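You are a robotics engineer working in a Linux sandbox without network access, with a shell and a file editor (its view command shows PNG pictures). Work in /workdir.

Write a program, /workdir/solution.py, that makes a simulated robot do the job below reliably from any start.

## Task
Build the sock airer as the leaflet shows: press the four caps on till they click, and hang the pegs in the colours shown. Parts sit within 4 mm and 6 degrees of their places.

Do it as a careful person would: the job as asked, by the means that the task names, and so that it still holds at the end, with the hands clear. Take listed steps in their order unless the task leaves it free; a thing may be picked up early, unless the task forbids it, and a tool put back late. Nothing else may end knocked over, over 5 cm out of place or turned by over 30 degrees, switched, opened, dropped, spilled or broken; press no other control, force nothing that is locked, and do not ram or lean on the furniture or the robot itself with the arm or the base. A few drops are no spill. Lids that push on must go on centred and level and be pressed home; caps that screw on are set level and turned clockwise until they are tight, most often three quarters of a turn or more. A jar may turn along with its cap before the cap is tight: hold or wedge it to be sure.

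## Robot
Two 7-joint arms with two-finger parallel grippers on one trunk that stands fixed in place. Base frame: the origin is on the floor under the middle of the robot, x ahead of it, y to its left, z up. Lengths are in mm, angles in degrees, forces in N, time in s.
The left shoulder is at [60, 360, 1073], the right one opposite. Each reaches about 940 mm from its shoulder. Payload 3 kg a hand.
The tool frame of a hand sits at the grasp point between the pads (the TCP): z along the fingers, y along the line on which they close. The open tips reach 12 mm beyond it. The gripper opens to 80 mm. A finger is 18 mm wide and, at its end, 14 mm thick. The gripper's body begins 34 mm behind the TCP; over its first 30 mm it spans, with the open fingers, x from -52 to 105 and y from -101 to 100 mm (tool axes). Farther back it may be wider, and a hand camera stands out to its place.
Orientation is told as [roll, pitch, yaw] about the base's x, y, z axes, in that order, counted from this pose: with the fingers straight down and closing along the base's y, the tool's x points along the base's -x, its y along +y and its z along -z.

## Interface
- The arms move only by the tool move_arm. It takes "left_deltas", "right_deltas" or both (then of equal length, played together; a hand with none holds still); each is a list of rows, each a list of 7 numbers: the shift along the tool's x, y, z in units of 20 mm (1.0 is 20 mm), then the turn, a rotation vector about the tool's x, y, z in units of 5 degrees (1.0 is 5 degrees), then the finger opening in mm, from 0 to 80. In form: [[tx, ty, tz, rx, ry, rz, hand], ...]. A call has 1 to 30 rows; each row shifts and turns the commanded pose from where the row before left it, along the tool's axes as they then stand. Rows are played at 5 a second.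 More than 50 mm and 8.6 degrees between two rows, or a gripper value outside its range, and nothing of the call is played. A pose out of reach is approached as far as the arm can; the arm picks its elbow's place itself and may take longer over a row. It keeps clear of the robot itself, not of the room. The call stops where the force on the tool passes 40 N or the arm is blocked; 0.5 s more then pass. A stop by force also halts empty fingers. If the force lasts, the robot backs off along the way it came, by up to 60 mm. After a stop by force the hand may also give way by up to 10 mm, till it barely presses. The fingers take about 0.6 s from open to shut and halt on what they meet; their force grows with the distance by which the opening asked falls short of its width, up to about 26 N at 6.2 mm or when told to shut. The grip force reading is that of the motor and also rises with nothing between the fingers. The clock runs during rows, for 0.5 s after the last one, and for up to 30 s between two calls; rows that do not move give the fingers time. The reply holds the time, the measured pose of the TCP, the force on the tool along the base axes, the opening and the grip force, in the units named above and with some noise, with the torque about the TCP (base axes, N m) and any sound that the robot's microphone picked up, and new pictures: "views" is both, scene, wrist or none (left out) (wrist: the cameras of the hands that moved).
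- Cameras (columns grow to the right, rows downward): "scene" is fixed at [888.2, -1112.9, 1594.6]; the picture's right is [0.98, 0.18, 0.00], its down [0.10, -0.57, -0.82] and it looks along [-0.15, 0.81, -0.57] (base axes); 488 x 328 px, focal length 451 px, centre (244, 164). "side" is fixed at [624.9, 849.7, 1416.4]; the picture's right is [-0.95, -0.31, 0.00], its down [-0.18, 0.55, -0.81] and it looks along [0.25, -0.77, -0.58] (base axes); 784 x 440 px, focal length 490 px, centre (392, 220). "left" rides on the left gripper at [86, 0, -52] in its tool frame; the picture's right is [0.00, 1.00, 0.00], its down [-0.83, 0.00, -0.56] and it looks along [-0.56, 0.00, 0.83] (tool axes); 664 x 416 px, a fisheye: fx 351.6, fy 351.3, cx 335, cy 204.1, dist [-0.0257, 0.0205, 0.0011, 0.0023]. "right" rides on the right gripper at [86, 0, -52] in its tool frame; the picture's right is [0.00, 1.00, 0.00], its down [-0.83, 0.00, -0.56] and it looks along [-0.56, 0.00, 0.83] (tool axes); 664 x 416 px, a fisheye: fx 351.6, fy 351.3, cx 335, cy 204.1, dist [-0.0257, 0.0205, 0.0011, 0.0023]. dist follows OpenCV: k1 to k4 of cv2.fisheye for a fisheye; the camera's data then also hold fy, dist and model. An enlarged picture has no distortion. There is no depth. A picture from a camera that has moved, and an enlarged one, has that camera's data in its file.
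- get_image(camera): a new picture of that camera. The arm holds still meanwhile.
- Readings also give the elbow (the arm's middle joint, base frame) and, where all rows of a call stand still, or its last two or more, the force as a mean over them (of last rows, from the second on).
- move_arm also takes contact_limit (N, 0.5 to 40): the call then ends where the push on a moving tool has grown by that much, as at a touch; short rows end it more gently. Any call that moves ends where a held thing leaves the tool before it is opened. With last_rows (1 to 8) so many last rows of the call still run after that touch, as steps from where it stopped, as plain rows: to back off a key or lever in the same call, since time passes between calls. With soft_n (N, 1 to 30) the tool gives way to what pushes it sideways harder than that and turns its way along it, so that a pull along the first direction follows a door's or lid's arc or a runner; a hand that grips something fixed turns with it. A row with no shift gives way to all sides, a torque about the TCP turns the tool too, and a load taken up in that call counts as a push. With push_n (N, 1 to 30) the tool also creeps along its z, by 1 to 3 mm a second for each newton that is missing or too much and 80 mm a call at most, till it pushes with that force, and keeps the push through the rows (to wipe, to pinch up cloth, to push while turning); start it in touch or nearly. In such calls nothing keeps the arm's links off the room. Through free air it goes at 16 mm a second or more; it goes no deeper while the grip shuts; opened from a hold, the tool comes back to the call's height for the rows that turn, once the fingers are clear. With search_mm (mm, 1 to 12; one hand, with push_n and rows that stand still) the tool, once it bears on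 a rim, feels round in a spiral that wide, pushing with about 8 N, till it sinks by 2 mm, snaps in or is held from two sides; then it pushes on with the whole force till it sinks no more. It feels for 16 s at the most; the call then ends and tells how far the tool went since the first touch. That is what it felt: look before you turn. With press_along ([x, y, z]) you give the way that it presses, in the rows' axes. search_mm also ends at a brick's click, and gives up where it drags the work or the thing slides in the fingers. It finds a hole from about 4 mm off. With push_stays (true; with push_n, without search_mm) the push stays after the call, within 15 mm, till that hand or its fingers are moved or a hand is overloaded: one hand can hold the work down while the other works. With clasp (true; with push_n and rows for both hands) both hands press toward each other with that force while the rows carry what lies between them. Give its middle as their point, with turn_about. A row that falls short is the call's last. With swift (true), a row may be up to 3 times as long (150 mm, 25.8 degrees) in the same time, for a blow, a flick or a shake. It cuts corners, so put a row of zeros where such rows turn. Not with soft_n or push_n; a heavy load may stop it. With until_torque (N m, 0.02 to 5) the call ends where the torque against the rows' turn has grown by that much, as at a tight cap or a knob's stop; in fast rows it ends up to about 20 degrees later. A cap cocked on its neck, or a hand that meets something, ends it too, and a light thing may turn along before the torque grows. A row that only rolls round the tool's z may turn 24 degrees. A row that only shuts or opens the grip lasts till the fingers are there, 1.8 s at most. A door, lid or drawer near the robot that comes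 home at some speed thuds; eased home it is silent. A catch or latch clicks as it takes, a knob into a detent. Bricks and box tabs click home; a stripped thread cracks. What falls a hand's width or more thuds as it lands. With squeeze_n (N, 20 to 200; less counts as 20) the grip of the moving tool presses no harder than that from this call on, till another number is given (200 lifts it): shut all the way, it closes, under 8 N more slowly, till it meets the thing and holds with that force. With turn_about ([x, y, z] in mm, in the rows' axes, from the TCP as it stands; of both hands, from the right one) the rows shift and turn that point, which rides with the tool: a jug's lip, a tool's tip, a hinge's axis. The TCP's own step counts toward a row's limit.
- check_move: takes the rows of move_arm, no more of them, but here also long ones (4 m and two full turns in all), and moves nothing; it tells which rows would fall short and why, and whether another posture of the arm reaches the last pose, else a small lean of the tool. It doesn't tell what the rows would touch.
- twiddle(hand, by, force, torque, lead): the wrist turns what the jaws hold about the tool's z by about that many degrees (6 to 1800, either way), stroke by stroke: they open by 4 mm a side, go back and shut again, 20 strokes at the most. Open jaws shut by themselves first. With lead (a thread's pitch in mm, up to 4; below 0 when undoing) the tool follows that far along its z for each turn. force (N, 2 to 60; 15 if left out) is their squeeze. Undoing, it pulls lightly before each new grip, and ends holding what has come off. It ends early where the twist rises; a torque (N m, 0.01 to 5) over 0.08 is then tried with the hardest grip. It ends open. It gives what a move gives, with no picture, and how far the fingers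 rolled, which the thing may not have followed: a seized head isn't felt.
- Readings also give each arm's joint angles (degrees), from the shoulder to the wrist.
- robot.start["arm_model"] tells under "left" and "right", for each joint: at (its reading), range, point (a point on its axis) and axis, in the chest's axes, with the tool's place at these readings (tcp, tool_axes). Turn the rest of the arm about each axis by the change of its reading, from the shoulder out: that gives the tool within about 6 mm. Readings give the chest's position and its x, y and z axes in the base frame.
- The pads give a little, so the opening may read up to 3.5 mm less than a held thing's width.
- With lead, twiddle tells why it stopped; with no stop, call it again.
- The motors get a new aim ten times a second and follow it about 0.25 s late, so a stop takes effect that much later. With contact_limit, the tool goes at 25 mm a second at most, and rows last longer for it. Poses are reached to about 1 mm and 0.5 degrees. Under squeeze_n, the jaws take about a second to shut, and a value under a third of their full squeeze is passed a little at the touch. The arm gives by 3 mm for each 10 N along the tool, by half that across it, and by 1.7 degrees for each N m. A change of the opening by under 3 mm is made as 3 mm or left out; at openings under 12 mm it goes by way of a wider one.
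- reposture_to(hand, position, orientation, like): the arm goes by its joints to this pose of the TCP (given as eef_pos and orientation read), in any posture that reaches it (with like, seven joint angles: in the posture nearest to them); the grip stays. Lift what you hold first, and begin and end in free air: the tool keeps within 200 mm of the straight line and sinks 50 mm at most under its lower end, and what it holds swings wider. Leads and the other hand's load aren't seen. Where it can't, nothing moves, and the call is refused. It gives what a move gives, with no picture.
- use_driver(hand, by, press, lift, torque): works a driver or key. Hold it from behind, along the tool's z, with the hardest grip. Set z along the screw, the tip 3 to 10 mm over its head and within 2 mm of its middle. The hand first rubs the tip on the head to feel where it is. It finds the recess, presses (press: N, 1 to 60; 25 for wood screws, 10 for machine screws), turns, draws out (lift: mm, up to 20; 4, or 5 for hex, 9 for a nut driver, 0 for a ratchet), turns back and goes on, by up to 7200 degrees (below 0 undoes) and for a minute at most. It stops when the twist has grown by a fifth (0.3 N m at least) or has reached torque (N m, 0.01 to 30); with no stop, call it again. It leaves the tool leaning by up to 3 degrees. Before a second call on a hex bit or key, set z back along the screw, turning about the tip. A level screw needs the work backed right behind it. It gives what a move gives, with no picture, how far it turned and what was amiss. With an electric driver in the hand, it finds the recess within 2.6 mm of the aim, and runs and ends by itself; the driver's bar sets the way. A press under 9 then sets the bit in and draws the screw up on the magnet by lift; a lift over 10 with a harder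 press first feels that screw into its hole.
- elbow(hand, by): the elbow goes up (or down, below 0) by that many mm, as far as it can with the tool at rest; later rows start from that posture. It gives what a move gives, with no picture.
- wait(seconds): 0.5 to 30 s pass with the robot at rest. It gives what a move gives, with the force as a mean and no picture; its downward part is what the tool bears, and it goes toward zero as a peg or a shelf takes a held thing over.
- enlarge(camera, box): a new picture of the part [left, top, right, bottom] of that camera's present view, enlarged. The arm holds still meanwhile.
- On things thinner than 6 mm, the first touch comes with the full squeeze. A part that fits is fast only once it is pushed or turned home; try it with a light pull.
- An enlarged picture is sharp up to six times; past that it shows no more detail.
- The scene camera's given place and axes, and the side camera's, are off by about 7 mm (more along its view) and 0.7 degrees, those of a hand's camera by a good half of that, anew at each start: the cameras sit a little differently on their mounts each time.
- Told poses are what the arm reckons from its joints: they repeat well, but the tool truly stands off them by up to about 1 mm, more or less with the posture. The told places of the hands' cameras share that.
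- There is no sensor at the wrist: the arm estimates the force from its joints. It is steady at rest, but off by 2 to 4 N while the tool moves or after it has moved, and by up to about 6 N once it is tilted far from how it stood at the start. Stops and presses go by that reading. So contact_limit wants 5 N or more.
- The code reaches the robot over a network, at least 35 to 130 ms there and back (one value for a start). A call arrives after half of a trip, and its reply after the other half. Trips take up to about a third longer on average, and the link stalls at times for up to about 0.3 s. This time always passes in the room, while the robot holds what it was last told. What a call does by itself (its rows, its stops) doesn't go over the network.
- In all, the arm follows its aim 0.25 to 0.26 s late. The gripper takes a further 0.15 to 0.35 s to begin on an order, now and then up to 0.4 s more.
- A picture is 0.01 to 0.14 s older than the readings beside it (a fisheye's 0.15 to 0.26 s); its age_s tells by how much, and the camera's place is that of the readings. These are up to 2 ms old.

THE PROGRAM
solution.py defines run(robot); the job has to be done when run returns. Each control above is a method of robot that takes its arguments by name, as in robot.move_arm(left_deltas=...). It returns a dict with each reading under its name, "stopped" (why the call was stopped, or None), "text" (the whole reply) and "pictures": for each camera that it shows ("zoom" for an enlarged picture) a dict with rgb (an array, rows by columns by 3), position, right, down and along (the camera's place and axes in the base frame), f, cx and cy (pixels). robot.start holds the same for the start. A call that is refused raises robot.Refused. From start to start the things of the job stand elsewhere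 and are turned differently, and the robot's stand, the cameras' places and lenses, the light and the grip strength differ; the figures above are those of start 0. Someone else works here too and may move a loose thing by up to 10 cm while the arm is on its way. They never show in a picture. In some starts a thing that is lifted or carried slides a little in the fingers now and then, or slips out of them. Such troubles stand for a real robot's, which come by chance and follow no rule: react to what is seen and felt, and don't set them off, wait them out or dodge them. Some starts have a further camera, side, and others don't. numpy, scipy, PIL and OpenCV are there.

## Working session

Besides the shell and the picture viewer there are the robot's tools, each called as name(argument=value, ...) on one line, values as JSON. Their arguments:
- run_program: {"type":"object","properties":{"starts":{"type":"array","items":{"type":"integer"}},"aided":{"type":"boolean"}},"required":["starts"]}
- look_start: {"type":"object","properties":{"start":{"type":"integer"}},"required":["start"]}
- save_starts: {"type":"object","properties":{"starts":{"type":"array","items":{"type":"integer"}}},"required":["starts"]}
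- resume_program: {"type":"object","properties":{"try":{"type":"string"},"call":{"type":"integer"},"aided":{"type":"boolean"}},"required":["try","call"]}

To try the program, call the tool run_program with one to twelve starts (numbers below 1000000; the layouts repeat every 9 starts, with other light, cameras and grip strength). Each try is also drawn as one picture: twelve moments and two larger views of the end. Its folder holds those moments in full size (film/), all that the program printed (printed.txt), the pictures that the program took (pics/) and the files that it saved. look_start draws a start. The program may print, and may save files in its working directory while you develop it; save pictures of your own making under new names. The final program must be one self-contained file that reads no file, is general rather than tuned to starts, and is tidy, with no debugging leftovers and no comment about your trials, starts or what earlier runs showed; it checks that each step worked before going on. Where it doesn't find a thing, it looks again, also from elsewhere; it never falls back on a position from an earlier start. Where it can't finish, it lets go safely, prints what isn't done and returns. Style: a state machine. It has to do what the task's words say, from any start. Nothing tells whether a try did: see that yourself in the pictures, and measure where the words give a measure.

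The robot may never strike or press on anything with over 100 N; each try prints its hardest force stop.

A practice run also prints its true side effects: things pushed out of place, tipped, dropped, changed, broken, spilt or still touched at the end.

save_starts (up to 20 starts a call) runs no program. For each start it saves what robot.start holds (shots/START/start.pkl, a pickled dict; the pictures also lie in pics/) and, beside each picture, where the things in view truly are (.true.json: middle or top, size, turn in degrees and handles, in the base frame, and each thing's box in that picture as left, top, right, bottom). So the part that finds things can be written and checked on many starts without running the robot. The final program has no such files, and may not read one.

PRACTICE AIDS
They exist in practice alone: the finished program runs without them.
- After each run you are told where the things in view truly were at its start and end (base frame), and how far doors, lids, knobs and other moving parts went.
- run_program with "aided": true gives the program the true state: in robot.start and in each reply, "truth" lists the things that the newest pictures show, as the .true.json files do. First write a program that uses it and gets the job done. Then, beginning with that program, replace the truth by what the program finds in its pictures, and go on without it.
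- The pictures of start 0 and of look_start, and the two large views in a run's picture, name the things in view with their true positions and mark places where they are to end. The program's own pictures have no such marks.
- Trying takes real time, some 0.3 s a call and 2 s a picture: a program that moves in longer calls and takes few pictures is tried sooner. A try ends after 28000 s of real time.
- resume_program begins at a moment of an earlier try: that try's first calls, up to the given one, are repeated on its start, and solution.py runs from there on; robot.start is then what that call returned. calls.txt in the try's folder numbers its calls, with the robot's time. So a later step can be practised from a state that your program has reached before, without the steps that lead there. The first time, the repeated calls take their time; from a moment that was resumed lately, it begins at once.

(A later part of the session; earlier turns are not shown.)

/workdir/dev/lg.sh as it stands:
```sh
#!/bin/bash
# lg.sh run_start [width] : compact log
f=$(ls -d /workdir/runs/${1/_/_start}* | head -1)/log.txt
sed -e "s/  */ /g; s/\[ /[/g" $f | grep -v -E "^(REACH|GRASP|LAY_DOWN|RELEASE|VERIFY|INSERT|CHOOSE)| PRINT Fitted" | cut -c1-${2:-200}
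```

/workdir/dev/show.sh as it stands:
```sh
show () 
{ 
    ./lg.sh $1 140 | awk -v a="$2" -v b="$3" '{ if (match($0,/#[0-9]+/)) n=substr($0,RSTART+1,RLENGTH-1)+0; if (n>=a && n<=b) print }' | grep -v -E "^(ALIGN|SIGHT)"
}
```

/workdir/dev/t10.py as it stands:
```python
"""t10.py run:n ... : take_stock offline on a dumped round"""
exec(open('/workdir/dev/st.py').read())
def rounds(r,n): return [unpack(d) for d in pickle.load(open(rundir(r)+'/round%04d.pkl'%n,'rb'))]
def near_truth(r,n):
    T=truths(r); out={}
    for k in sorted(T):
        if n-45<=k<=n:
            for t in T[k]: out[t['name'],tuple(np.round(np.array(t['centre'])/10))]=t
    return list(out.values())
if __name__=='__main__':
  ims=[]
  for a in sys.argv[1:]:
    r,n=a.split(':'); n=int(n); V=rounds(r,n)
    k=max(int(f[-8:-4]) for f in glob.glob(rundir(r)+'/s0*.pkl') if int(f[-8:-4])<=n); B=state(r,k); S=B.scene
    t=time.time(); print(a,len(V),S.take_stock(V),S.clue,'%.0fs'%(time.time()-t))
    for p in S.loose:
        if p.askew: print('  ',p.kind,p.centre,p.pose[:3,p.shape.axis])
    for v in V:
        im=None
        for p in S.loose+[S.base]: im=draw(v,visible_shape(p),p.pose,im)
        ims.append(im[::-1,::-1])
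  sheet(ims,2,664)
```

run_program(starts=[400,401,402,403,404,405,406,407,408,409,410,411], aided=true)

```text
start 400: the program ran to its end; ended at 1845 s after 925 calls; force stops 1, the hardest at 40 N; side effects: airer cap0 on the floor; airer peg1 is still touched; picture: runs/033_start400/film.png
truly, at the start (base frame, mm): teal airer base middle [848.0, 2.0, 758.0], turned -74.0 degrees; white airer leg middle [851.0, 218.0, 748.0], turned -96.0 degrees; white airer leg middle [849.0, 262.0, 748.0], turned -90.0 degrees; white airer leg middle [849.0, 296.0, 748.0], turned -90.0 degrees; white airer leg middle [857.0, 366.0, 748.0], turned -76.0 degrees; grey end rail middle [617.0, 312.0, 746.0], turned 12.0 degrees; wooden peg bar middle [627.0, 15.0, 746.0], turned -98.0 degrees; grey end rail middle [687.0, 285.0, 746.0], turned 9.0 degrees; wooden peg bar middle [687.0, 0.0, 746.0], turned -90.0 degrees; red dolly peg middle [824.0, -250.0, 786.0], turned -88.0 degrees; red dolly peg middle [778.0, -297.0, 786.0], turned -88.0 degrees; yellow dolly peg middle [774.0, -207.0, 786.0], turned -88.0 degrees; yellow dolly peg middle [828.0, -340.0, 786.0], turned -88.0 degrees; purple dolly peg middle [780.0, -342.0, 786.0], turned -88.0 degrees; purple dolly peg middle [822.0, -205.0, 786.0], turned -88.0 degrees; blue dolly peg middle [826.0, -295.0, 786.0], turned -88.0 degrees
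truly, at the end (base frame, mm): teal airer base middle [703.0, 5.0, 758.0], turned -82.0 degrees; white airer leg middle [649.0, -132.0, 852.0], turned 9.0 degrees; white airer leg middle [612.0, 121.0, 852.0], turned -172.0 degrees; white airer leg middle [757.0, 142.0, 852.0], turned -172.0 degrees; white airer leg middle [793.0, -111.0, 852.0], turned -82.0 degrees; grey end rail middle [685.0, 132.0, 926.0], turned 98.0 degrees; wooden peg bar middle [775.0, 15.0, 938.0], turned -82.0 degrees; grey end rail middle [720.0, -122.0, 926.0], turned -82.0 degrees; wooden peg bar middle [630.0, -5.0, 938.0], turned -82.0 degrees; red dolly peg middle [642.0, 278.0, 748.0], turned -50.0 degrees; red dolly peg middle [627.0, 72.0, 1004.0], turned -27.0 degrees; yellow dolly peg middle [775.0, -207.0, 786.0], turned -87.0 degrees; yellow dolly peg middle [830.0, -340.0, 786.0], turned -87.0 degrees; purple dolly peg middle [765.0, 89.0, 917.0], turned -49.0 degrees; purple dolly peg middle [772.0, 40.0, 917.0], turned -94.0 degrees; blue dolly peg middle [779.0, -9.0, 917.0], turned -50.0 degrees
drop near right leg; #120 Setback in ALIGN: the leg has slipped from the left hand
#125 Setback in VERIFY: the near right leg is not in its place
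drop near left cap; #400 Setback in ALIGN: the cap has slipped from the right hand
#497 Setback in INSERT: the cap does not go in
#510 Setback in BRING_HOME: no hand can move the base
#534 Setback in ALIGN: the near bar is not where it was
#547 Setback in BRING_HOME: no hand can move the base
#571 Setback in ALIGN: the near bar is not where it was
#584 Setback in BRING_HOME: no hand can move the base
drop near right cap; #610 Setback in ALIGN: the cap has slipped from the right hand
Not seen yet: teal cap
Not seen yet: teal cap
Not seen yet: teal cap
Not seen yet: teal cap
#643 Setback in CHOOSE: there is no part for the near right cap
Not seen yet: teal cap
Not seen yet: teal cap
Not seen yet: teal cap
Not seen yet: teal cap
#675 Setback in CHOOSE: there is no part for the near right cap
Giving up on the near right cap
drop red peg 1 of the near bar; #773 Setback in ALIGN: the peg has slipped from the right hand
#778 Setback in VERIFY: the red peg 1 of the near bar is not in its place
#827 Setback in ALIGN: the near bar is not where it was
#840 Setback in BRING_HOME: no hand can move the base
#862 Setback in ALIGN: the near bar is not where it was
#875 Setback in BRING_HOME: no hand can move the base
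#897 Setback in ALIGN: the near bar is not where it was
halt align the near bar is not where it was
halted at 925

start 401: the program ran to its end; ended at 486 s after 243 calls; force stops 1, the hardest at 46 N; side effects: none; picture: runs/033_start401/film.png
truly, at the start (base frame, mm): teal airer base middle [846.0, 7.0, 758.0], turned -78.0 degrees; white airer leg middle [816.0, 223.0, 748.0], turned -92.0 degrees; white airer leg middle [851.0, 262.0, 748.0], turned -89.0 degrees; white airer leg middle [832.0, 311.0, 748.0], turned -90.0 degrees; white airer leg middle [862.0, 380.0, 748.0], turned -83.0 degrees; grey end rail middle [624.0, 307.0, 746.0], turned 2.0 degrees; wooden peg bar middle [624.0, -94.0, 746.0], turned -89.0 degrees; grey end rail middle [672.0, 281.0, 746.0], turned 2.0 degrees; wooden peg bar middle [675.0, -75.0, 746.0], turned -91.0 degrees; red dolly peg middle [873.0, -307.0, 786.0], turned -116.0 degrees; red dolly peg middle [810.0, -327.0, 786.0], turned -116.0 degrees; yellow dolly peg middle [849.0, -245.0, 786.0], turned -116.0 degrees; yellow dolly peg middle [834.0, -388.0, 786.0], turned -116.0 degrees; purple dolly peg middle [791.0, -367.0, 786.0], turned -116.0 degrees; purple dolly peg middle [893.0, -266.0, 786.0], turned -116.0 degrees; blue dolly peg middle [854.0, -347.0, 786.0], turned -116.0 degrees
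truly, at the end (base frame, mm): teal airer base middle [837.0, 266.0, 904.0], turned -31.0 degrees; white airer leg middle [816.0, 228.0, 748.0], turned -96.0 degrees; white airer leg middle [851.0, 262.0, 748.0], turned -89.0 degrees; white airer leg middle [735.0, 241.0, 767.0], turned -31.0 degrees; white airer leg middle [805.0, 367.0, 762.0], turned 61.0 degrees; grey end rail middle [624.0, 307.0, 746.0], turned 2.0 degrees; wooden peg bar middle [735.0, -489.0, 746.0], turned 150.0 degrees; grey end rail middle [674.0, 294.0, 746.0], turned 4.0 degrees; wooden peg bar middle [876.0, -489.0, 746.0], turned -30.0 degrees; red dolly peg middle [873.0, -307.0, 786.0], turned -116.0 degrees; red dolly peg middle [810.0, -327.0, 786.0], turned -116.0 degrees; yellow dolly peg middle [849.0, -245.0, 786.0], turned -116.0 degrees; yellow dolly peg middle [834.0, -388.0, 786.0], turned -116.0 degrees; purple dolly peg middle [791.0, -367.0, 786.0], turned -116.0 degrees; purple dolly peg middle [893.0, -266.0, 786.0], turned -116.0 degrees; blue dolly peg middle [854.0, -347.0, 786.0], turned -116.0 degrees
drop near right leg; #123 Setback in INSERT: the left arm did not arrive: stopped in row 1 (left hand): the force on the tool passed its limit at 46 N (the readings are from after the stop); the commanded pose is now the measured one
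#142 Setback in TAKE_STOCK: the base is not to be seen
#152 Setback in TAKE_STOCK: the base is not to be seen
#162 Setback in TAKE_STOCK: the base is not to be seen
#172 Setback in TAKE_STOCK: the base is not to be seen
#182 Setback in TAKE_STOCK: the base is not to be seen
#192 Setback in TAKE_STOCK: the base is not to be seen
#202 Setback in TAKE_STOCK: the base is not to be seen
#212 Setback in TAKE_STOCK: the base is not to be seen
#222 Setback in TAKE_STOCK: the base is not to be seen
#232 Setback in TAKE_STOCK: the base is not to be seen
#242 Setback in TAKE_STOCK: the base is not to be seen
Not done: near right leg, far left leg, near left leg, right rail, left rail, far bar, near bar, far left cap, far right cap, near left cap, near right cap, purple peg 1 of the far bar, purple peg 2 of the far bar, blue peg 3 of the far bar, blue peg 4 of the far bar, red peg 1 of the near bar, red peg 2 of the near bar, yellow peg 3 of the near bar, yellow peg 4 of the near bar

start 402: the program ran to its end; ended at 1686 s after 849 calls; force stops 0; side effects: airer peg0 is still touched; picture: runs/033_start402/film.png
truly, at the start (base frame, mm): teal airer base middle [855.0, -8.0, 758.0], turned -98.0 degrees; white airer leg middle [832.0, 205.0, 748.0], turned -86.0 degrees; white airer leg middle [865.0, 274.0, 748.0], turned -92.0 degrees; white airer leg middle [817.0, 317.0, 748.0], turned -86.0 degrees; white airer leg middle [823.0, 388.0, 748.0], turned -101.0 degrees; grey end rail middle [608.0, 270.0, 746.0], turned 2.0 degrees; wooden peg bar middle [638.0, 22.0, 746.0], turned -93.0 degrees; grey end rail middle [675.0, 301.0, 746.0], turned -2.0 degrees; wooden peg bar middle [693.0, -7.0, 746.0], turned -88.0 degrees; red dolly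 peg middle [850.0, -312.0, 786.0], turned -109.0 degrees; red dolly peg middle [790.0, -338.0, 786.0], turned -109.0 degrees; yellow dolly peg middle [819.0, -253.0, 786.0], turned -109.0 degrees; yellow dolly peg middle [820.0, -396.0, 786.0], turned -109.0 degrees; purple dolly peg middle [775.0, -380.0, 786.0], turned -109.0 degrees; purple dolly peg middle [865.0, -269.0, 786.0], turned -109.0 degrees; blue dolly peg middle [835.0, -354.0, 786.0], turned -109.0 degrees
truly, at the end (base frame, mm): teal airer base middle [691.0, 4.0, 758.0], turned -90.0 degrees; white airer leg middle [618.0, -125.0, 852.0], turned -180.0 degrees; white airer leg middle [763.0, 132.0, 852.0], turned -180.0 degrees; white airer leg middle [617.0, 131.0, 852.0], turned -180.0 degrees; white airer leg middle [764.0, -124.0, 852.0], turned -89.0 degrees; grey end rail middle [690.0, 131.0, 926.0], turned 91.0 degrees; wooden peg bar middle [618.0, 4.0, 938.0], turned -90.0 degrees; grey end rail middle [691.0, -125.0, 926.0], turned -90.0 degrees; wooden peg bar middle [764.0, 3.0, 938.0], turned -90.0 degrees; red dolly peg middle [654.0, -168.0, 800.0], turned 151.0 degrees; red dolly peg middle [618.0, 79.0, 917.0], turned -43.0 degrees; yellow dolly peg middle [643.0, 22.0, 754.0], turned -150.0 degrees; yellow dolly peg middle [619.0, -21.0, 917.0], turned -33.0 degrees; purple dolly peg middle [764.0, 79.0, 917.0], turned -67.0 degrees; purple dolly peg middle [764.0, 29.0, 917.0], turned -88.0 degrees; blue dolly peg middle [764.0, -21.0, 917.0], turned -48.0 degrees
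#58 Setback in LAY_DOWN: the bar has slipped from the right hand
#219 Setback in ALIGN: the base is not where it was
#332 Setback in GRASP: the bar has slipped from the right hand
drop far right cap; #403 Setback in ALIGN: the cap has slipped from the right hand
drop near right cap; #489 Setback in ALIGN: the cap has slipped from the right hand
#494 Setback in VERIFY: the near right cap is not in its place
drop yellow peg 4 of the near bar; #691 Setback in ALIGN: the peg has slipped from the right hand
#743 Setback in LAY_DOWN: the peg has slipped from the right hand
#771 Setback in LAY_DOWN: there is no clear way for the right arm
#771 Setback in LAY_DOWN: there is no clear way for the right arm
#771 Setback in LAY_DOWN: there is no clear way for the right arm
#771 Setback in LAY_DOWN: there is no clear way for the right arm
#816 Setback in LAY_DOWN: there is no clear way for the right arm
#816 Setback in LAY_DOWN: there is no clear way for the right arm
#816 Setback in LAY_DOWN: there is no clear way for the right arm
#816 Setback in LAY_DOWN: there is no clear way for the right arm
#849 Setback in LAY_DOWN: there is no clear way for the right arm
#849 Setback in LAY_DOWN: there is no clear way for the right arm
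halt lay_down there is no clear way for the right arm
halted at 849

start 403: the program ran to its end; ended at 1045 s after 601 calls; force stops 0; side effects: none; picture: runs/033_start403/film.png
truly, at the start (base frame, mm): teal airer base middle [855.0, -2.0, 758.0], turned -81.0 degrees; white airer leg middle [847.0, 195.0, 748.0], turned -87.0 degrees; white airer leg middle [856.0, 264.0, 748.0], turned -97.0 degrees; white airer leg middle [846.0, 313.0, 748.0], turned -87.0 degrees; white airer leg middle [823.0, 387.0, 748.0], turned -83.0 degrees; grey end rail middle [604.0, 259.0, 746.0], turned 4.0 degrees; wooden peg bar middle [617.0, -67.0, 746.0], turned -88.0 degrees; grey end rail middle [667.0, 292.0, 746.0], turned -5.0 degrees; wooden peg bar middle [703.0, 45.0, 746.0], turned -89.0 degrees; red dolly peg middle [818.0, -323.0, 786.0], turned -91.0 degrees; red dolly peg middle [770.0, -368.0, 786.0], turned -91.0 degrees; yellow dolly peg middle [771.0, -278.0, 786.0], turned -91.0 degrees; yellow dolly peg middle [817.0, -413.0, 786.0], turned -91.0 degrees; purple dolly peg middle [770.0, -413.0, 786.0], turned -91.0 degrees; purple dolly peg middle [819.0, -278.0, 786.0], turned -91.0 degrees; blue dolly peg middle [818.0, -368.0, 786.0], turned -91.0 degrees
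truly, at the end (base frame, mm): teal airer base middle [690.0, -4.0, 758.0], turned -90.0 degrees; white airer leg middle [617.0, -132.0, 852.0], turned -179.0 degrees; white airer leg middle [762.0, 125.0, 852.0], turned -180.0 degrees; white airer leg middle [616.0, 124.0, 852.0], turned -180.0 degrees; white airer leg middle [763.0, -132.0, 852.0], turned -90.0 degrees; grey end rail middle [689.0, 124.0, 926.0], turned 90.0 degrees; wooden peg bar middle [763.0, -4.0, 938.0], turned -90.0 degrees; grey end rail middle [690.0, -132.0, 926.0], turned -90.0 degrees; wooden peg bar middle [617.0, -4.0, 938.0], turned -90.0 degrees; red dolly peg middle [617.0, 71.0, 917.0], turned -30.0 degrees; red dolly peg middle [617.0, 21.0, 917.0], turned -30.0 degrees; yellow dolly peg middle [618.0, -30.0, 917.0], turned -44.0 degrees; yellow dolly peg middle [618.0, -79.0, 917.0], turned -91.0 degrees; purple dolly peg middle [762.0, 71.0, 917.0], turned -13.0 degrees; purple dolly peg middle [763.0, 21.0, 917.0], turned -102.0 degrees; blue dolly peg middle [763.0, -29.0, 917.0], turned -45.0 degrees
drop far right cap; #343 Setback in ALIGN: the cap has slipped from the right hand
drop blue peg 4 of the far bar; #454 Setback in ALIGN: the peg has slipped from the right hand
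#475 Setback in LAY_DOWN: the peg has slipped from the right hand
#499 Setback in LAY_DOWN: there is no clear way for the right arm
#499 Setback in LAY_DOWN: there is no clear way for the right arm
#499 Setback in LAY_DOWN: there is no clear way for the right arm
#499 Setback in LAY_DOWN: there is no clear way for the right arm
The airer is built.

start 404: the program ran to its end; ended at 1423 s after 733 calls; force stops 0; side effects: none; picture: runs/033_start404/film.png
truly, at the start (base frame, mm): teal airer base middle [857.0, 19.0, 758.0], turned -77.0 degrees; white airer leg middle [830.0, 210.0, 748.0], turned -90.0 degrees; white airer leg middle [814.0, 272.0, 748.0], turned -89.0 degrees; white airer leg middle [821.0, 322.0, 748.0], turned -93.0 degrees; white airer leg middle [822.0, 394.0, 748.0], turned -85.0 degrees; grey end rail middle [624.0, 257.0, 746.0], turned -2.0 degrees; wooden peg bar middle [633.0, -105.0, 746.0], turned -89.0 degrees; grey end rail middle [667.0, 275.0, 746.0], turned -2.0 degrees; wooden peg bar middle [681.0, -27.0, 746.0], turned -88.0 degrees; red dolly peg middle [833.0, -236.0, 786.0], turned -83.0 degrees; red dolly peg middle [791.0, -286.0, 786.0], turned -83.0 degrees; yellow dolly peg middle [780.0, -197.0, 786.0], turned -83.0 degrees; yellow dolly peg middle [844.0, -325.0, 786.0], turned -83.0 degrees; purple dolly peg middle [797.0, -331.0, 786.0], turned -83.0 degrees; purple dolly peg middle [828.0, -191.0, 786.0], turned -83.0 degrees; blue dolly peg middle [839.0, -281.0, 786.0], turned -83.0 degrees
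truly, at the end (base frame, mm): teal airer base middle [687.0, -1.0, 758.0], turned -90.0 degrees; white airer leg middle [759.0, 128.0, 852.0], turned -180.0 degrees; white airer leg middle [613.0, 127.0, 852.0], turned -180.0 degrees; white airer leg middle [614.0, -129.0, 852.0], turned -180.0 degrees; white airer leg middle [760.0, -128.0, 852.0], turned -90.0 degrees; grey end rail middle [686.0, 127.0, 926.0], turned -90.0 degrees; wooden peg bar middle [760.0, 0.0, 938.0], turned -90.0 degrees; grey end rail middle [687.0, -128.0, 926.0], turned -90.0 degrees; wooden peg bar middle [614.0, 0.0, 938.0], turned -90.0 degrees; red dolly peg middle [615.0, 25.0, 917.0], turned -83.0 degrees; red dolly peg middle [614.0, 75.0, 917.0], turned -22.0 degrees; yellow dolly peg middle [615.0, -75.0, 917.0], turned -38.0 degrees; yellow dolly peg middle [615.0, -26.0, 917.0], turned -83.0 degrees; purple dolly peg middle [760.0, 76.0, 917.0], turned -22.0 degrees; purple dolly peg middle [759.0, 26.0, 917.0], turned 61.0 degrees; blue dolly peg middle [761.0, -75.0, 917.0], turned -46.0 degrees
drop far right cap; #311 Setback in ALIGN: the cap has slipped from the right hand
drop near left cap; #353 Setback in ALIGN: the cap has slipped from the right hand
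Not seen yet: teal cap
drop purple peg 2 of the far bar; #490 Setback in ALIGN: the peg has slipped from the right hand
#495 Setback in VERIFY: the purple peg 2 of the far bar is not in its place
drop blue peg 3 of the far bar; #576 Setback in ALIGN: the peg has slipped from the right hand
#675 Setback in REACH: the peg is not where it was
The airer is built.

start 405: the program ran to its end; ended at 1086 s after 603 calls; force stops 0; side effects: none; picture: runs/033_start405/film.png
truly, at the start (base frame, mm): teal airer base middle [836.0, 13.0, 758.0], turned -97.0 degrees; white airer leg middle [852.0, 216.0, 748.0], turned -84.0 degrees; white airer leg middle [830.0, 269.0, 748.0], turned -87.0 degrees; white airer leg middle [830.0, 310.0, 748.0], turned -90.0 degrees; white airer leg middle [849.0, 353.0, 748.0], turned -84.0 degrees; grey end rail middle [624.0, 291.0, 746.0], turned 3.0 degrees; wooden peg bar middle [619.0, -12.0, 746.0], turned -88.0 degrees; grey end rail middle [682.0, 244.0, 746.0], turned -7.0 degrees; wooden peg bar middle [681.0, -43.0, 746.0], turned -86.0 degrees; red dolly peg middle [826.0, -249.0, 786.0], turned -76.0 degrees; red dolly peg middle [790.0, -304.0, 786.0], turned -76.0 degrees; yellow dolly peg middle [769.0, -216.0, 786.0], turned -76.0 degrees; yellow dolly peg middle [848.0, -336.0, 786.0], turned -76.0 degrees; purple dolly peg middle [801.0, -347.0, 786.0], turned -76.0 degrees; purple dolly peg middle [815.0, -205.0, 786.0], turned -76.0 degrees; blue dolly peg middle [837.0, -292.0, 786.0], turned -76.0 degrees
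truly, at the end (base frame, mm): teal airer base middle [689.0, 7.0, 758.0], turned -90.0 degrees; white airer leg middle [761.0, -122.0, 852.0], turned 180.0 degrees; white airer leg middle [615.0, -121.0, 852.0], turned 180.0 degrees; white airer leg middle [617.0, 135.0, 852.0], turned 180.0 degrees; white airer leg middle [763.0, 135.0, 852.0], turned 180.0 degrees; grey end rail middle [690.0, 135.0, 926.0], turned -91.0 degrees; wooden peg bar middle [762.0, 6.0, 938.0], turned -91.0 degrees; grey end rail middle [688.0, -121.0, 926.0], turned 90.0 degrees; wooden peg bar middle [617.0, 7.0, 938.0], turned -90.0 degrees; red dolly peg middle [616.0, 31.0, 917.0], turned -15.0 degrees; red dolly peg middle [617.0, 82.0, 917.0], turned -17.0 degrees; yellow dolly peg middle [617.0, -18.0, 917.0], turned -32.0 degrees; yellow dolly peg middle [617.0, -69.0, 917.0], turned -2.0 degrees; purple dolly peg middle [763.0, 81.0, 917.0], turned -31.0 degrees; purple dolly peg middle [763.0, 32.0, 917.0], turned -77.0 degrees; blue dolly peg middle [761.0, -19.0, 917.0], turned -47.0 degrees
#466 Setback in REACH: the peg is not where it was
drop red peg 2 of the near bar; #490 Setback in ALIGN: the peg has slipped from the right hand
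#495 Setback in VERIFY: the red peg 2 of the near bar is not in its place
The airer is built.

start 406: the program ran to its end; ended at 895 s after 422 calls; force stops 0; side effects: none; picture: runs/033_start406/film.png
truly, at the start (base frame, mm): teal airer base middle [848.0, 16.0, 758.0], turned -102.0 degrees; white airer leg middle [843.0, 222.0, 748.0], turned -87.0 degrees; white airer leg middle [830.0, 260.0, 748.0], turned -90.0 degrees; white airer leg middle [818.0, 305.0, 748.0], turned -86.0 degrees; white airer leg middle [824.0, 387.0, 748.0], turned -95.0 degrees; grey end rail middle [625.0, 284.0, 746.0], turned -2.0 degrees; wooden peg bar middle [640.0, -95.0, 746.0], turned -93.0 degrees; grey end rail middle [678.0, 301.0, 746.0], turned 0.0 degrees; wooden peg bar middle [687.0, 0.0, 746.0], turned -90.0 degrees; red dolly peg middle [875.0, -291.0, 786.0], turned -104.0 degrees; red dolly peg middle [818.0, -323.0, 786.0], turned -104.0 degrees; yellow dolly peg middle [839.0, -235.0, 786.0], turned -104.0 degrees; yellow dolly peg middle [854.0, -378.0, 786.0], turned -104.0 degrees; purple dolly peg middle [807.0, -366.0, 786.0], turned -104.0 degrees; purple dolly peg middle [886.0, -247.0, 786.0], turned -104.0 degrees; blue dolly peg middle [864.0, -334.0, 786.0], turned -104.0 degrees
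truly, at the end (base frame, mm): teal airer base middle [687.0, 1.0, 758.0], turned -89.0 degrees; white airer leg middle [632.0, 229.0, 765.0], turned 91.0 degrees; white airer leg middle [758.0, 131.0, 852.0], turned -179.0 degrees; white airer leg middle [763.0, -125.0, 852.0], turned -89.0 degrees; white airer leg middle [617.0, -128.0, 852.0], turned -179.0 degrees; grey end rail middle [701.0, 281.0, 755.0], turned -119.0 degrees; wooden peg bar middle [770.0, -489.0, 746.0], turned 180.0 degrees; grey end rail middle [690.0, -126.0, 926.0], turned -88.0 degrees; wooden peg bar middle [771.0, -559.0, 746.0], turned 180.0 degrees; red dolly peg middle [875.0, -291.0, 786.0], turned -104.0 degrees; red dolly peg middle [818.0, -323.0, 786.0], turned -104.0 degrees; yellow dolly peg middle [839.0, -235.0, 786.0], turned -104.0 degrees; yellow dolly peg middle [854.0, -378.0, 786.0], turned -104.0 degrees; purple dolly peg middle [807.0, -366.0, 786.0], turned -104.0 degrees; purple dolly peg middle [886.0, -247.0, 786.0], turned -104.0 degrees; blue dolly peg middle [864.0, -334.0, 786.0], turned -104.0 degrees
drop left rail; #247 Setback in ALIGN: the rail has slipped from the left hand
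#252 Setback in VERIFY: the left rail is not in its place
#295 Setback in SIGHT_SEAT: the near left leg is not where it was
#309 Setback in SIGHT_SEAT: the near left leg is not where it was
#323 Setback in SIGHT_SEAT: the near left leg is not where it was
#337 Setback in SIGHT_SEAT: the near left leg is not where it was
#351 Setback in SIGHT_SEAT: the near left leg is not where it was
#365 Setback in SIGHT_SEAT: the near left leg is not where it was
#379 Setback in SIGHT_SEAT: the near left leg is not where it was
#393 Setback in SIGHT_SEAT: the near left leg is not where it was
#407 Setback in SIGHT_SEAT: the near left leg is not where it was
#421 Setback in SIGHT_SEAT: the near left leg is not where it was
Not done: left rail, far bar, near bar, far left cap, far right cap, near left cap, near right cap, purple peg 1 of the far bar, purple peg 2 of the far bar, blue peg 3 of the far bar, blue peg 4 of the far bar, red peg 1 of the near bar, red peg 2 of the near bar, yellow peg 3 of the near bar, yellow peg 4 of the near bar

start 407: the program ran to its end; ended at 971 s after 578 calls; force stops 0; side effects: none; picture: runs/033_start407/film.png
truly, at the start (base frame, mm): teal airer base middle [852.0, -5.0, 758.0], turned -76.0 degrees; white airer leg middle [897.0, 195.0, 748.0], turned -89.0 degrees; white airer leg middle [872.0, 241.0, 748.0], turned -85.0 degrees; white airer leg middle [845.0, 289.0, 748.0], turned -93.0 degrees; white airer leg middle [840.0, 361.0, 748.0], turned -95.0 degrees; grey end rail middle [611.0, 296.0, 746.0], turned 6.0 degrees; wooden peg bar middle [636.0, -65.0, 746.0], turned -88.0 degrees; grey end rail middle [672.0, 313.0, 746.0], turned -7.0 degrees; wooden peg bar middle [688.0, 15.0, 746.0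], turned -92.0 degrees; red dolly peg middle [829.0, -309.0, 786.0], turned -88.0 degrees; red dolly peg middle [783.0, -356.0, 786.0], turned -88.0 degrees; yellow dolly peg middle [780.0, -266.0, 786.0], turned -88.0 degrees; yellow dolly peg middle [833.0, -399.0, 786.0], turned -88.0 degrees; purple dolly peg middle [785.0, -401.0, 786.0], turned -88.0 degrees; purple dolly peg middle [827.0, -264.0, 786.0], turned -88.0 degrees; blue dolly peg middle [831.0, -354.0, 786.0], turned -88.0 degrees
truly, at the end (base frame, mm): teal airer base middle [687.0, -5.0, 758.0], turned -90.0 degrees; white airer leg middle [615.0, -133.0, 852.0], turned -180.0 degrees; white airer leg middle [761.0, -132.0, 852.0], turned -90.0 degrees; white airer leg middle [613.0, 123.0, 852.0], turned -180.0 degrees; white airer leg middle [759.0, 124.0, 852.0], turned -180.0 degrees; grey end rail middle [686.0, 123.0, 926.0], turned 90.0 degrees; wooden peg bar middle [615.0, -5.0, 938.0], turned -90.0 degrees; grey end rail middle [687.0, -133.0, 926.0], turned -90.0 degrees; wooden peg bar middle [760.0, -5.0, 938.0], turned 90.0 degrees; red dolly peg middle [614.0, 70.0, 917.0], turned -28.0 degrees; red dolly peg middle [615.0, 19.0, 917.0], turned -27.0 degrees; yellow dolly peg middle [615.0, -30.0, 917.0], turned -43.0 degrees; yellow dolly peg middle [616.0, -81.0, 917.0], turned -88.0 degrees; purple dolly peg middle [760.0, 70.0, 917.0], turned -27.0 degrees; purple dolly peg middle [761.0, 20.0, 917.0], turned -74.0 degrees; blue dolly peg middle [761.0, -30.0, 917.0], turned -45.0 degrees
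#79 Setback in REACH: the leg is not where it was
drop near right cap; #388 Setback in ALIGN: the cap has slipped from the right hand
The airer is built.

start 408: the program ran to its end; ended at 1576 s after 803 calls; force stops 0; side effects: none; picture: runs/033_start408/film.png
truly, at the start (base frame, mm): teal airer base middle [829.0, -2.0, 758.0], turned -85.0 degrees; white airer leg middle [825.0, 223.0, 748.0], turned -93.0 degrees; white airer leg middle [830.0, 260.0, 748.0], turned -90.0 degrees; white airer leg middle [829.0, 313.0, 748.0], turned -89.0 degrees; white airer leg middle [816.0, 370.0, 748.0], turned -94.0 degrees; grey end rail middle [626.0, 325.0, 746.0], turned 1.0 degrees; wooden peg bar middle [635.0, 42.0, 746.0], turned -89.0 degrees; grey end rail middle [668.0, 307.0, 746.0], turned 1.0 degrees; wooden peg bar middle [688.0, -51.0, 746.0], turned -89.0 degrees; red dolly peg middle [846.0, -319.0, 786.0], turned -61.0 degrees; red dolly peg middle [825.0, -381.0, 786.0], turned -61.0 degrees; yellow dolly peg middle [783.0, -302.0, 786.0], turned -61.0 degrees; yellow dolly peg middle [889.0, -398.0, 786.0], turned -61.0 degrees; purple dolly peg middle [847.0, -421.0, 786.0], turned -61.0 degrees; purple dolly peg middle [825.0, -279.0, 786.0], turned -61.0 degrees; blue dolly peg middle [868.0, -358.0, 786.0], turned -61.0 degrees
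truly, at the end (base frame, mm): teal airer base middle [685.0, 0.0, 758.0], turned -90.0 degrees; white airer leg middle [612.0, 128.0, 852.0], turned 180.0 degrees; white airer leg middle [758.0, 128.0, 852.0], turned -180.0 degrees; white airer leg middle [613.0, -128.0, 852.0], turned 90.0 degrees; white airer leg middle [759.0, -128.0, 852.0], turned 90.0 degrees; grey end rail middle [686.0, -128.0, 926.0], turned -90.0 degrees; wooden peg bar middle [612.0, -1.0, 938.0], turned -90.0 degrees; grey end rail middle [685.0, 127.0, 926.0], turned -90.0 degrees; wooden peg bar middle [758.0, 0.0, 938.0], turned -90.0 degrees; red dolly peg middle [612.0, 24.0, 917.0], turned -61.0 degrees; red dolly peg middle [612.0, 74.0, 917.0], turned -1.0 degrees; yellow dolly peg middle [613.0, -26.0, 917.0], turned -16.0 degrees; yellow dolly peg middle [613.0, -76.0, 917.0], turned -74.0 degrees; purple dolly peg middle [758.0, 25.0, 917.0], turned -16.0 degrees; purple dolly peg middle [758.0, 75.0, 917.0], turned -16.0 degrees; blue dolly peg middle [759.0, -75.0, 917.0], turned -61.0 degrees
#57 Setback in GRASP: the leg has slipped from the left hand
drop far right leg; #99 Setback in ALIGN: the leg has slipped from the left hand
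#124 Setback in GRASP: the leg has slipped from the left hand
#217 Setback in ALIGN: the leg has slipped from the left hand
drop left rail; #392 Setback in ALIGN: the rail has slipped from the left hand
#412 Setback in GRASP: the bar has slipped from the right hand
#481 Setback in ALIGN: the cap has slipped from the right hand
Not seen yet: teal cap
Not seen yet: teal cap
The airer is built.

start 409: the program ran to its end; ended at 1861 s after 609 calls; force stops 0; side effects: none; picture: runs/033_start409/film.png
truly, at the start (base frame, mm): teal airer base middle [848.0, 2.0, 758.0], turned -74.0 degrees; white airer leg middle [851.0, 218.0, 748.0], turned -96.0 degrees; white airer leg middle [849.0, 262.0, 748.0], turned -90.0 degrees; white airer leg middle [849.0, 296.0, 748.0], turned -90.0 degrees; white airer leg middle [857.0, 366.0, 748.0], turned -76.0 degrees; grey end rail middle [617.0, 312.0, 746.0], turned 12.0 degrees; wooden peg bar middle [627.0, 15.0, 746.0], turned -98.0 degrees; grey end rail middle [687.0, 285.0, 746.0], turned 9.0 degrees; wooden peg bar middle [687.0, 0.0, 746.0], turned -90.0 degrees; red dolly peg middle [824.0, -250.0, 786.0], turned -88.0 degrees; red dolly peg middle [778.0, -297.0, 786.0], turned -88.0 degrees; yellow dolly peg middle [774.0, -207.0, 786.0], turned -88.0 degrees; yellow dolly peg middle [828.0, -340.0, 786.0], turned -88.0 degrees; purple dolly peg middle [780.0, -342.0, 786.0], turned -88.0 degrees; purple dolly peg middle [822.0, -205.0, 786.0], turned -88.0 degrees; blue dolly peg middle [826.0, -295.0, 786.0], turned -88.0 degrees
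truly, at the end (base frame, mm): teal airer base middle [685.0, -6.0, 758.0], turned -90.0 degrees; white airer leg middle [846.0, 244.0, 748.0], turned 110.0 degrees; white airer leg middle [872.0, 267.0, 748.0], turned -84.0 degrees; white airer leg middle [918.0, 294.0, 748.0], turned -89.0 degrees; white airer leg middle [760.0, -133.0, 852.0], turned -90.0 degrees; grey end rail middle [617.0, 312.0, 746.0], turned 12.0 degrees; wooden peg bar middle [770.0, -490.0, 746.0], turned -150.0 degrees; grey end rail middle [687.0, 285.0, 746.0], turned 9.0 degrees; wooden peg bar middle [840.0, -524.0, 746.0], turned -150.0 degrees; red dolly peg middle [824.0, -250.0, 786.0], turned -88.0 degrees; red dolly peg middle [778.0, -297.0, 786.0], turned -88.0 degrees; yellow dolly peg middle [774.0, -207.0, 786.0], turned -88.0 degrees; yellow dolly peg middle [828.0, -340.0, 786.0], turned -88.0 degrees; purple dolly peg middle [780.0, -342.0, 786.0], turned -88.0 degrees; purple dolly peg middle [822.0, -205.0, 786.0], turned -88.0 degrees; blue dolly peg middle [826.0, -295.0, 786.0], turned -88.0 degrees
#94 Setback in LAY_DOWN: the leg has slipped from the left hand
Not seen yet: white leg
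Not seen yet: white leg
Not seen yet: white leg
Not seen yet: white leg
#141 Setback in GRASP: the fingers met something beside the leg
Not seen yet: white leg
Not seen yet: white leg
Not seen yet: white leg
Not seen yet: white leg
#186 Setback in GRASP: the fingers met something beside the leg
Not seen yet: white leg
Not seen yet: white leg
Not seen yet: white leg
Not seen yet: white leg
#229 Setback in GRASP: the fingers met something beside the leg
Not seen yet: white leg, white leg
Not seen yet: white leg
Not seen yet: white leg
Not seen yet: white leg
#274 Setback in GRASP: the fingers met something beside the leg
Not seen yet: white leg
Not seen yet: white leg
Not seen yet: white leg
Not seen yet: white leg
#320 Setback in GRASP: the fingers met something beside the leg
Not seen yet: white leg
Not seen yet: white leg
Not seen yet: white leg
Not seen yet: white leg
#370 Setback in GRASP: the fingers met something beside the leg
Not seen yet: white leg, white leg
Not seen yet: white leg
Not seen yet: white leg
Not seen yet: white leg
#418 Setback in GRASP: the fingers met something beside the leg
Not seen yet: white leg, white leg
Not seen yet: white leg
Not seen yet: white leg
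Not seen yet: white leg
#467 Setback in GRASP: the fingers met something beside the leg
Not seen yet: white leg, white leg
Not seen yet: white leg
Not seen yet: white leg
Not seen yet: white leg
#513 Setback in GRASP: the fingers met something beside the leg
Not seen yet: white leg, white leg
Not seen yet: white leg
Not seen yet: white leg
Not seen yet: white leg
#560 Setback in GRASP: the fingers met something beside the leg
Not seen yet: white leg
Not seen yet: white leg
Not seen yet: white leg
Not seen yet: white leg
#607 Setback in GRASP: the fingers met something beside the leg
Not done: near right leg, far left leg, near left leg, right rail, left rail, far bar, near bar, far left cap, far right cap, near left cap, near right cap, purple peg 1 of the far bar, purple peg 2 of the far bar, blue peg 3 of the far bar, blue peg 4 of the far bar, red peg 1 of the near bar, red peg 2 of the near bar, yellow peg 3 of the near bar, yellow peg 4 of the near bar

start 410: the program ran to its end; ended at 1998 s after 1027 calls; force stops 0; side effects: none; picture: runs/033_start410/film.png
truly, at the start (base frame, mm): teal airer base middle [846.0, 8.0, 758.0], turned -78.0 degrees; white airer leg middle [816.0, 224.0, 748.0], turned -92.0 degrees; white airer leg middle [851.0, 262.0, 748.0], turned -89.0 degrees; white airer leg middle [832.0, 311.0, 748.0], turned -90.0 degrees; white airer leg middle [862.0, 380.0, 748.0], turned -83.0 degrees; grey end rail middle [623.0, 307.0, 746.0], turned 2.0 degrees; wooden peg bar middle [624.0, -94.0, 746.0], turned -89.0 degrees; grey end rail middle [672.0, 282.0, 746.0], turned 2.0 degrees; wooden peg bar middle [675.0, -75.0, 746.0], turned -91.0 degrees; red dolly peg middle [873.0, -306.0, 786.0], turned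 -116.0 degrees; red dolly peg middle [811.0, -326.0, 786.0], turned -116.0 degrees; yellow dolly peg middle [849.0, -245.0, 786.0], turned -116.0 degrees; yellow dolly peg middle [834.0, -388.0, 786.0], turned -116.0 degrees; purple dolly peg middle [791.0, -367.0, 786.0], turned -116.0 degrees; purple dolly peg middle [893.0, -266.0, 786.0], turned -116.0 degrees; blue dolly peg middle [854.0, -347.0, 786.0], turned -116.0 degrees
truly, at the end (base frame, mm): teal airer base middle [693.0, -6.0, 758.0], turned -89.0 degrees; white airer leg middle [764.0, 123.0, 852.0], turned 91.0 degrees; white airer leg middle [618.0, 121.0, 852.0], turned -179.0 degrees; white airer leg middle [767.0, -133.0, 852.0], turned -89.0 degrees; white airer leg middle [621.0, -135.0, 852.0], turned -179.0 degrees; grey end rail middle [694.0, -133.0, 926.0], turned -89.0 degrees; wooden peg bar middle [766.0, -4.0, 938.0], turned -89.0 degrees; grey end rail middle [691.0, 122.0, 926.0], turned -89.0 degrees; wooden peg bar middle [620.0, -8.0, 938.0], turned -89.0 degrees; red dolly peg middle [621.0, 16.0, 917.0], turned 15.0 degrees; red dolly peg middle [620.0, 67.0, 917.0], turned -69.0 degrees; yellow dolly peg middle [621.0, -33.0, 917.0], turned -130.0 degrees; yellow dolly peg middle [621.0, -83.0, 917.0], turned 153.0 degrees; purple dolly peg middle [766.0, 71.0, 917.0], turned -55.0 degrees; purple dolly peg middle [766.0, 21.0, 917.0], turned -84.0 degrees; blue dolly peg middle [767.0, -79.0, 917.0], turned -100.0 degrees
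#23 Setback in REACH: the bar is not where it was
drop far left leg; #174 Setback in ALIGN: the leg has slipped from the left hand
drop far left cap; #366 Setback in ALIGN: the cap has slipped from the right hand
#371 Setback in VERIFY: the far left cap is not in its place
Not seen yet: teal cap
Not seen yet: teal cap
Not seen yet: teal cap
Not seen yet: teal cap
#466 Setback in INSERT: the cap does not go in
#571 Setback in INSERT: the cap does not go in
#640 Setback in INSERT: the cap does not go in
#724 Setback in MAKE_ROOM: no hand can fetch the teal cap
drop red peg 2 of the near bar; #912 Setback in ALIGN: the peg has slipped from the right hand
#990 Setback in REACH: the peg is not where it was
The airer is built.

start 411: the program ran to its end; ended at 848 s after 538 calls; force stops 0; side effects: none; picture: runs/033_start411/film.png
truly, at the start (base frame, mm): teal airer base middle [855.0, -8.0, 758.0], turned -98.0 degrees; white airer leg middle [832.0, 205.0, 748.0], turned -86.0 degrees; white airer leg middle [865.0, 274.0, 748.0], turned -92.0 degrees; white airer leg middle [817.0, 317.0, 748.0], turned -86.0 degrees; white airer leg middle [823.0, 388.0, 748.0], turned -101.0 degrees; grey end rail middle [608.0, 270.0, 746.0], turned 2.0 degrees; wooden peg bar middle [638.0, 22.0, 746.0], turned -93.0 degrees; grey end rail middle [675.0, 301.0, 746.0], turned -2.0 degrees; wooden peg bar middle [693.0, -7.0, 746.0], turned -88.0 degrees; red dolly peg middle [850.0, -312.0, 786.0], turned -109.0 degrees; red dolly peg middle [790.0, -338.0, 786.0], turned -109.0 degrees; yellow dolly peg middle [819.0, -253.0, 786.0], turned -109.0 degrees; yellow dolly peg middle [820.0, -396.0, 786.0], turned -109.0 degrees; purple dolly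 peg middle [775.0, -380.0, 786.0], turned -109.0 degrees; purple dolly peg middle [865.0, -269.0, 786.0], turned -109.0 degrees; blue dolly peg middle [835.0, -354.0, 786.0], turned -109.0 degrees
truly, at the end (base frame, mm): teal airer base middle [687.0, 5.0, 758.0], turned -90.0 degrees; white airer leg middle [614.0, -123.0, 852.0], turned 179.0 degrees; white airer leg middle [761.0, 132.0, 852.0], turned 179.0 degrees; white airer leg middle [615.0, 133.0, 852.0], turned 180.0 degrees; white airer leg middle [760.0, -124.0, 852.0], turned -90.0 degrees; grey end rail middle [688.0, 132.0, 926.0], turned 90.0 degrees; wooden peg bar middle [615.0, 4.0, 938.0], turned -90.0 degrees; grey end rail middle [687.0, -124.0, 926.0], turned -90.0 degrees; wooden peg bar middle [759.0, 5.0, 938.0], turned -90.0 degrees; red dolly peg middle [615.0, 29.0, 917.0], turned -110.0 degrees; red dolly peg middle [615.0, 80.0, 917.0], turned -47.0 degrees; yellow dolly peg middle [615.0, -72.0, 917.0], turned -122.0 degrees; yellow dolly peg middle [616.0, -22.0, 917.0], turned -47.0 degrees; purple dolly peg middle [759.0, 79.0, 917.0], turned -65.0 degrees; purple dolly peg middle [760.0, 30.0, 917.0], turned -80.0 degrees; blue dolly peg middle [759.0, -20.0, 917.0], turned -65.0 degrees
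drop far right leg; The airer is built.
```

```bash
cd /workdir/dev; source show.sh; show 033_409 84 190 | grep -v "^ fit.* 0\.[0-3]" | cut -c1-130; ls ../runs/033_start409/round0*| head -20 | tr '\n' ' '; cat t12.py
```

```text
 fit #84 leg 1.00/144 e1.0 moved [0.6 0.4 0. ] [-0. 0. -0.2] err [0. 0.8 0. ]
 #88 t=169 l 8.0 [844.7, 218.7, 755.6] F [-1.2, 0.4, 0.3] w 28.4 
 #92 t=172 l [845.8, 218.9, 756.0] F [-1.8, 0.3, 0.2] w 15.4 
 #94 t=175 l [836.6, 277.5, 814.8] F [-1.0, 1.3, -1.3] w 0.0 STOPPED stopped in row 4 (left hand): the held thing left the tool; t
 TROUBLE the leg has slipped from the left hand
 PRINT Setback in LAY_DOWN: the leg has slipped from the left hand
RECOVER #94 t=175
LOOK_ROUND #96 t=178
TAKE_STOCK #106 t=196
 PRINT Not seen yet: white leg
 STOCK {'peg': 8, 'rail': 2, 'cap': 4, 'leg': 2, 'bar': 2} base [684.4 -5.2] 1 cpu 15
LOOK_CLOSER #106 t=196
 !! #108 white airer leg is at [848.0, 270.0, 748.0] model [843.7 245.5 748. ] 
TAKE_STOCK #112 t=221
 PRINT Not seen yet: white leg
 STOCK {'peg': 8, 'rail': 2, 'cap': 4, 'leg': 2, 'bar': 2} base [685.8 -5.3] 1 cpu 15
LOOK_ROUND #112 t=221
TAKE_STOCK #122 t=254
 PRINT Not seen yet: white leg
 STOCK {'peg': 8, 'rail': 2, 'cap': 4, 'leg': 2, 'bar': 2} base [685.8 -5.3] 1 cpu 19
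LOOK_CLOSER #122 t=254
TAKE_STOCK #128 t=283
 PRINT Not seen yet: white leg
 STOCK {'peg': 8, 'cap': 4, 'rail': 2, 'leg': 2, 'bar': 2} base [684.4 -5.2] 1 cpu 18
 PLAN left leg (814,239) y9 l0 -> SPOT (770,389) y89 l0 m60 o28/28 cpu 2s
 fit #130 leg 0.63/151 e0.0 moved [-6.2 -1. 0. ] [0. -0. -0.] 
 fit #130 leg 0.67/160 e0.0 moved [-11.9 -2. 0. ] [0. -0. -0.] 
 fit #130 leg 0.73/168 e0.0 moved [-15.5 -2.7 0. ] [0. -0. -0.] 
 fit #130 leg 0.75/177 e0.0 moved [-16.3 -2.8 0. ] [0. -0. -0.] 
 fit #130 leg 0.78/188 e0.3 moved [-8.3 -1.4 0. ] [-0. 0. -0.] 
 fit #130 leg 0.80/191 e0.2 moved [-11.7 -2. 0. ] [-0. 0. -0.] 
 fit #130 leg 0.82/197 e0.1 moved [-18.5 -3.2 0. ] [-0. 0. -0.] 
 fit #130 leg 0.81/199 e0.0 moved [-23.9 -4.1 0. ] [-0. 0. 0.] err [10. 2. 0.]
 fit #130 leg 0.78/186 e0.0 moved [-29. -5. 0.] [-0. 0. -0.] err [18.6 3.5 0. ]
 fit #130 leg 0.76/169 e0.0 moved [-33.4 -5.8 0. ] [-0. 0. -0.] err [28. 5.1 0. ]
 fit #130 leg 0.75/158 e0.0 moved [-38.2 -6.6 0. ] [-0. 0. -0.] 
 fit #130 leg 0.76/136 e0.0 moved [-38.5 -6.6 0. ] [-0. 0. 0.] 
 fit #130 leg 0.67/118 e0.0 moved [-37.9 -6.5 0. ] [-0. 0. 0.] 
 #133 t=312 l 8.0 [814.5, 239.4, 768.2] F [0.0, -0.3, -0.1] w 28.4 STOP 
 #136 t=315 l 8.0 [814.4, 241.2, 768.1] F [-1.6, 1.1, 0.3] w 28.4 STOP 
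 #141 t=320 l 8.0 [814.6, 239.5, 767.8] F [0.8, 0.5, 1.1] w 28.4 STOP 
 TROUBLE the fingers met something beside the leg
 PRINT Setback in GRASP: the fingers met something beside the leg
RECOVER #141 t=320
LOOK_ROUND #142 t=322
TAKE_STOCK #152 t=341
 PRINT Not seen yet: white leg
 STOCK {'peg': 8, 'rail': 2, 'cap': 4, 'leg': 2, 'bar': 2} base [684.9 -5.7] 1 cpu 15
LOOK_CLOSER #152 t=341
TAKE_STOCK #158 t=365
 PRINT Not seen yet: white leg
 STOCK {'peg': 8, 'rail': 2, 'cap': 4, 'leg': 2, 'bar': 2} base [685.5 -5. ] 1 cpu 13
LOOK_ROUND #158 t=365
TAKE_STOCK #168 t=396
 PRINT Not seen yet: white leg
 STOCK {'peg': 8, 'rail': 2, 'cap': 4, 'leg': 2, 'bar': 2} base [685.4 -5. ] 1 cpu 13
LOOK_CLOSER #168 t=396
TAKE_STOCK #174 t=420
 PRINT Not seen yet: white leg
 STOCK {'peg': 8, 'cap': 4, 'rail': 2, 'leg': 2, 'bar': 2} base [684.9 -5.7] 1 cpu 14
 PLAN left leg (814,239) y9 l0 -> SPOT (770,389) y89 l0 m60 o28/28 cpu 2s
 #178 t=443 l 8.0 [815.2, 240.0, 768.0] F [-0.3, -0.2, 1.7] w 27.6 STOP 
 #183 t=448 l 8.0 [815.1, 241.4, 768.2] F [0.1, -0.3, 1.4] w 27.6 STOP 
 #186 t=451 l 8.0 [815.0, 238.8, 768.2] F [-0.6, 0.9, 1.0] w 27.6 STOP 
 TROUBLE the fingers met something beside the leg
 PRINT Setback in GRASP: the fingers met something beside the leg
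RECOVER #186 t=451
LOOK_ROUND #187 t=453
../runs/033_start409/round0020.pkl ../runs/033_start409/round0106.pkl ../runs/033_start409/round0112.pkl ../runs/033_start409/round0122.pkl ../runs/033_start409/round0128.pkl ../runs/033_start409/round0152.pkl ../runs/033_start409/round0158.pkl ../runs/033_start409/round0168.pkl ../runs/033_start409/round0174.pkl ../runs/033_start409/round0197.pkl ../runs/033_start409/round0203.pkl ../runs/033_start409/round0213.pkl ../runs/033_start409/round0219.pkl ../runs/033_start409/round0240.pkl ../runs/033_start409/round0246.pkl ../runs/033_start409/round0256.pkl ../runs/033_start409/round0262.pkl ../runs/033_start409/round0285.pkl ../runs/033_start409/round0291.pkl ../runs/033_start409/round0301.pkl """t12.py run:n:k,k ... : raw views"""
exec(open('/workdir/dev/t10.py').read().split("if __name__")[0])
ims=[]
for a in sys.argv[1:]:
    r,n,ks=a.split(':'); V=rounds(r,int(n))
    for k in ks.split(','): ims.append(V[int(k)].rgb[::-1,::-1,::-1].astype(np.uint8))
sheet(ims,2,664)
```

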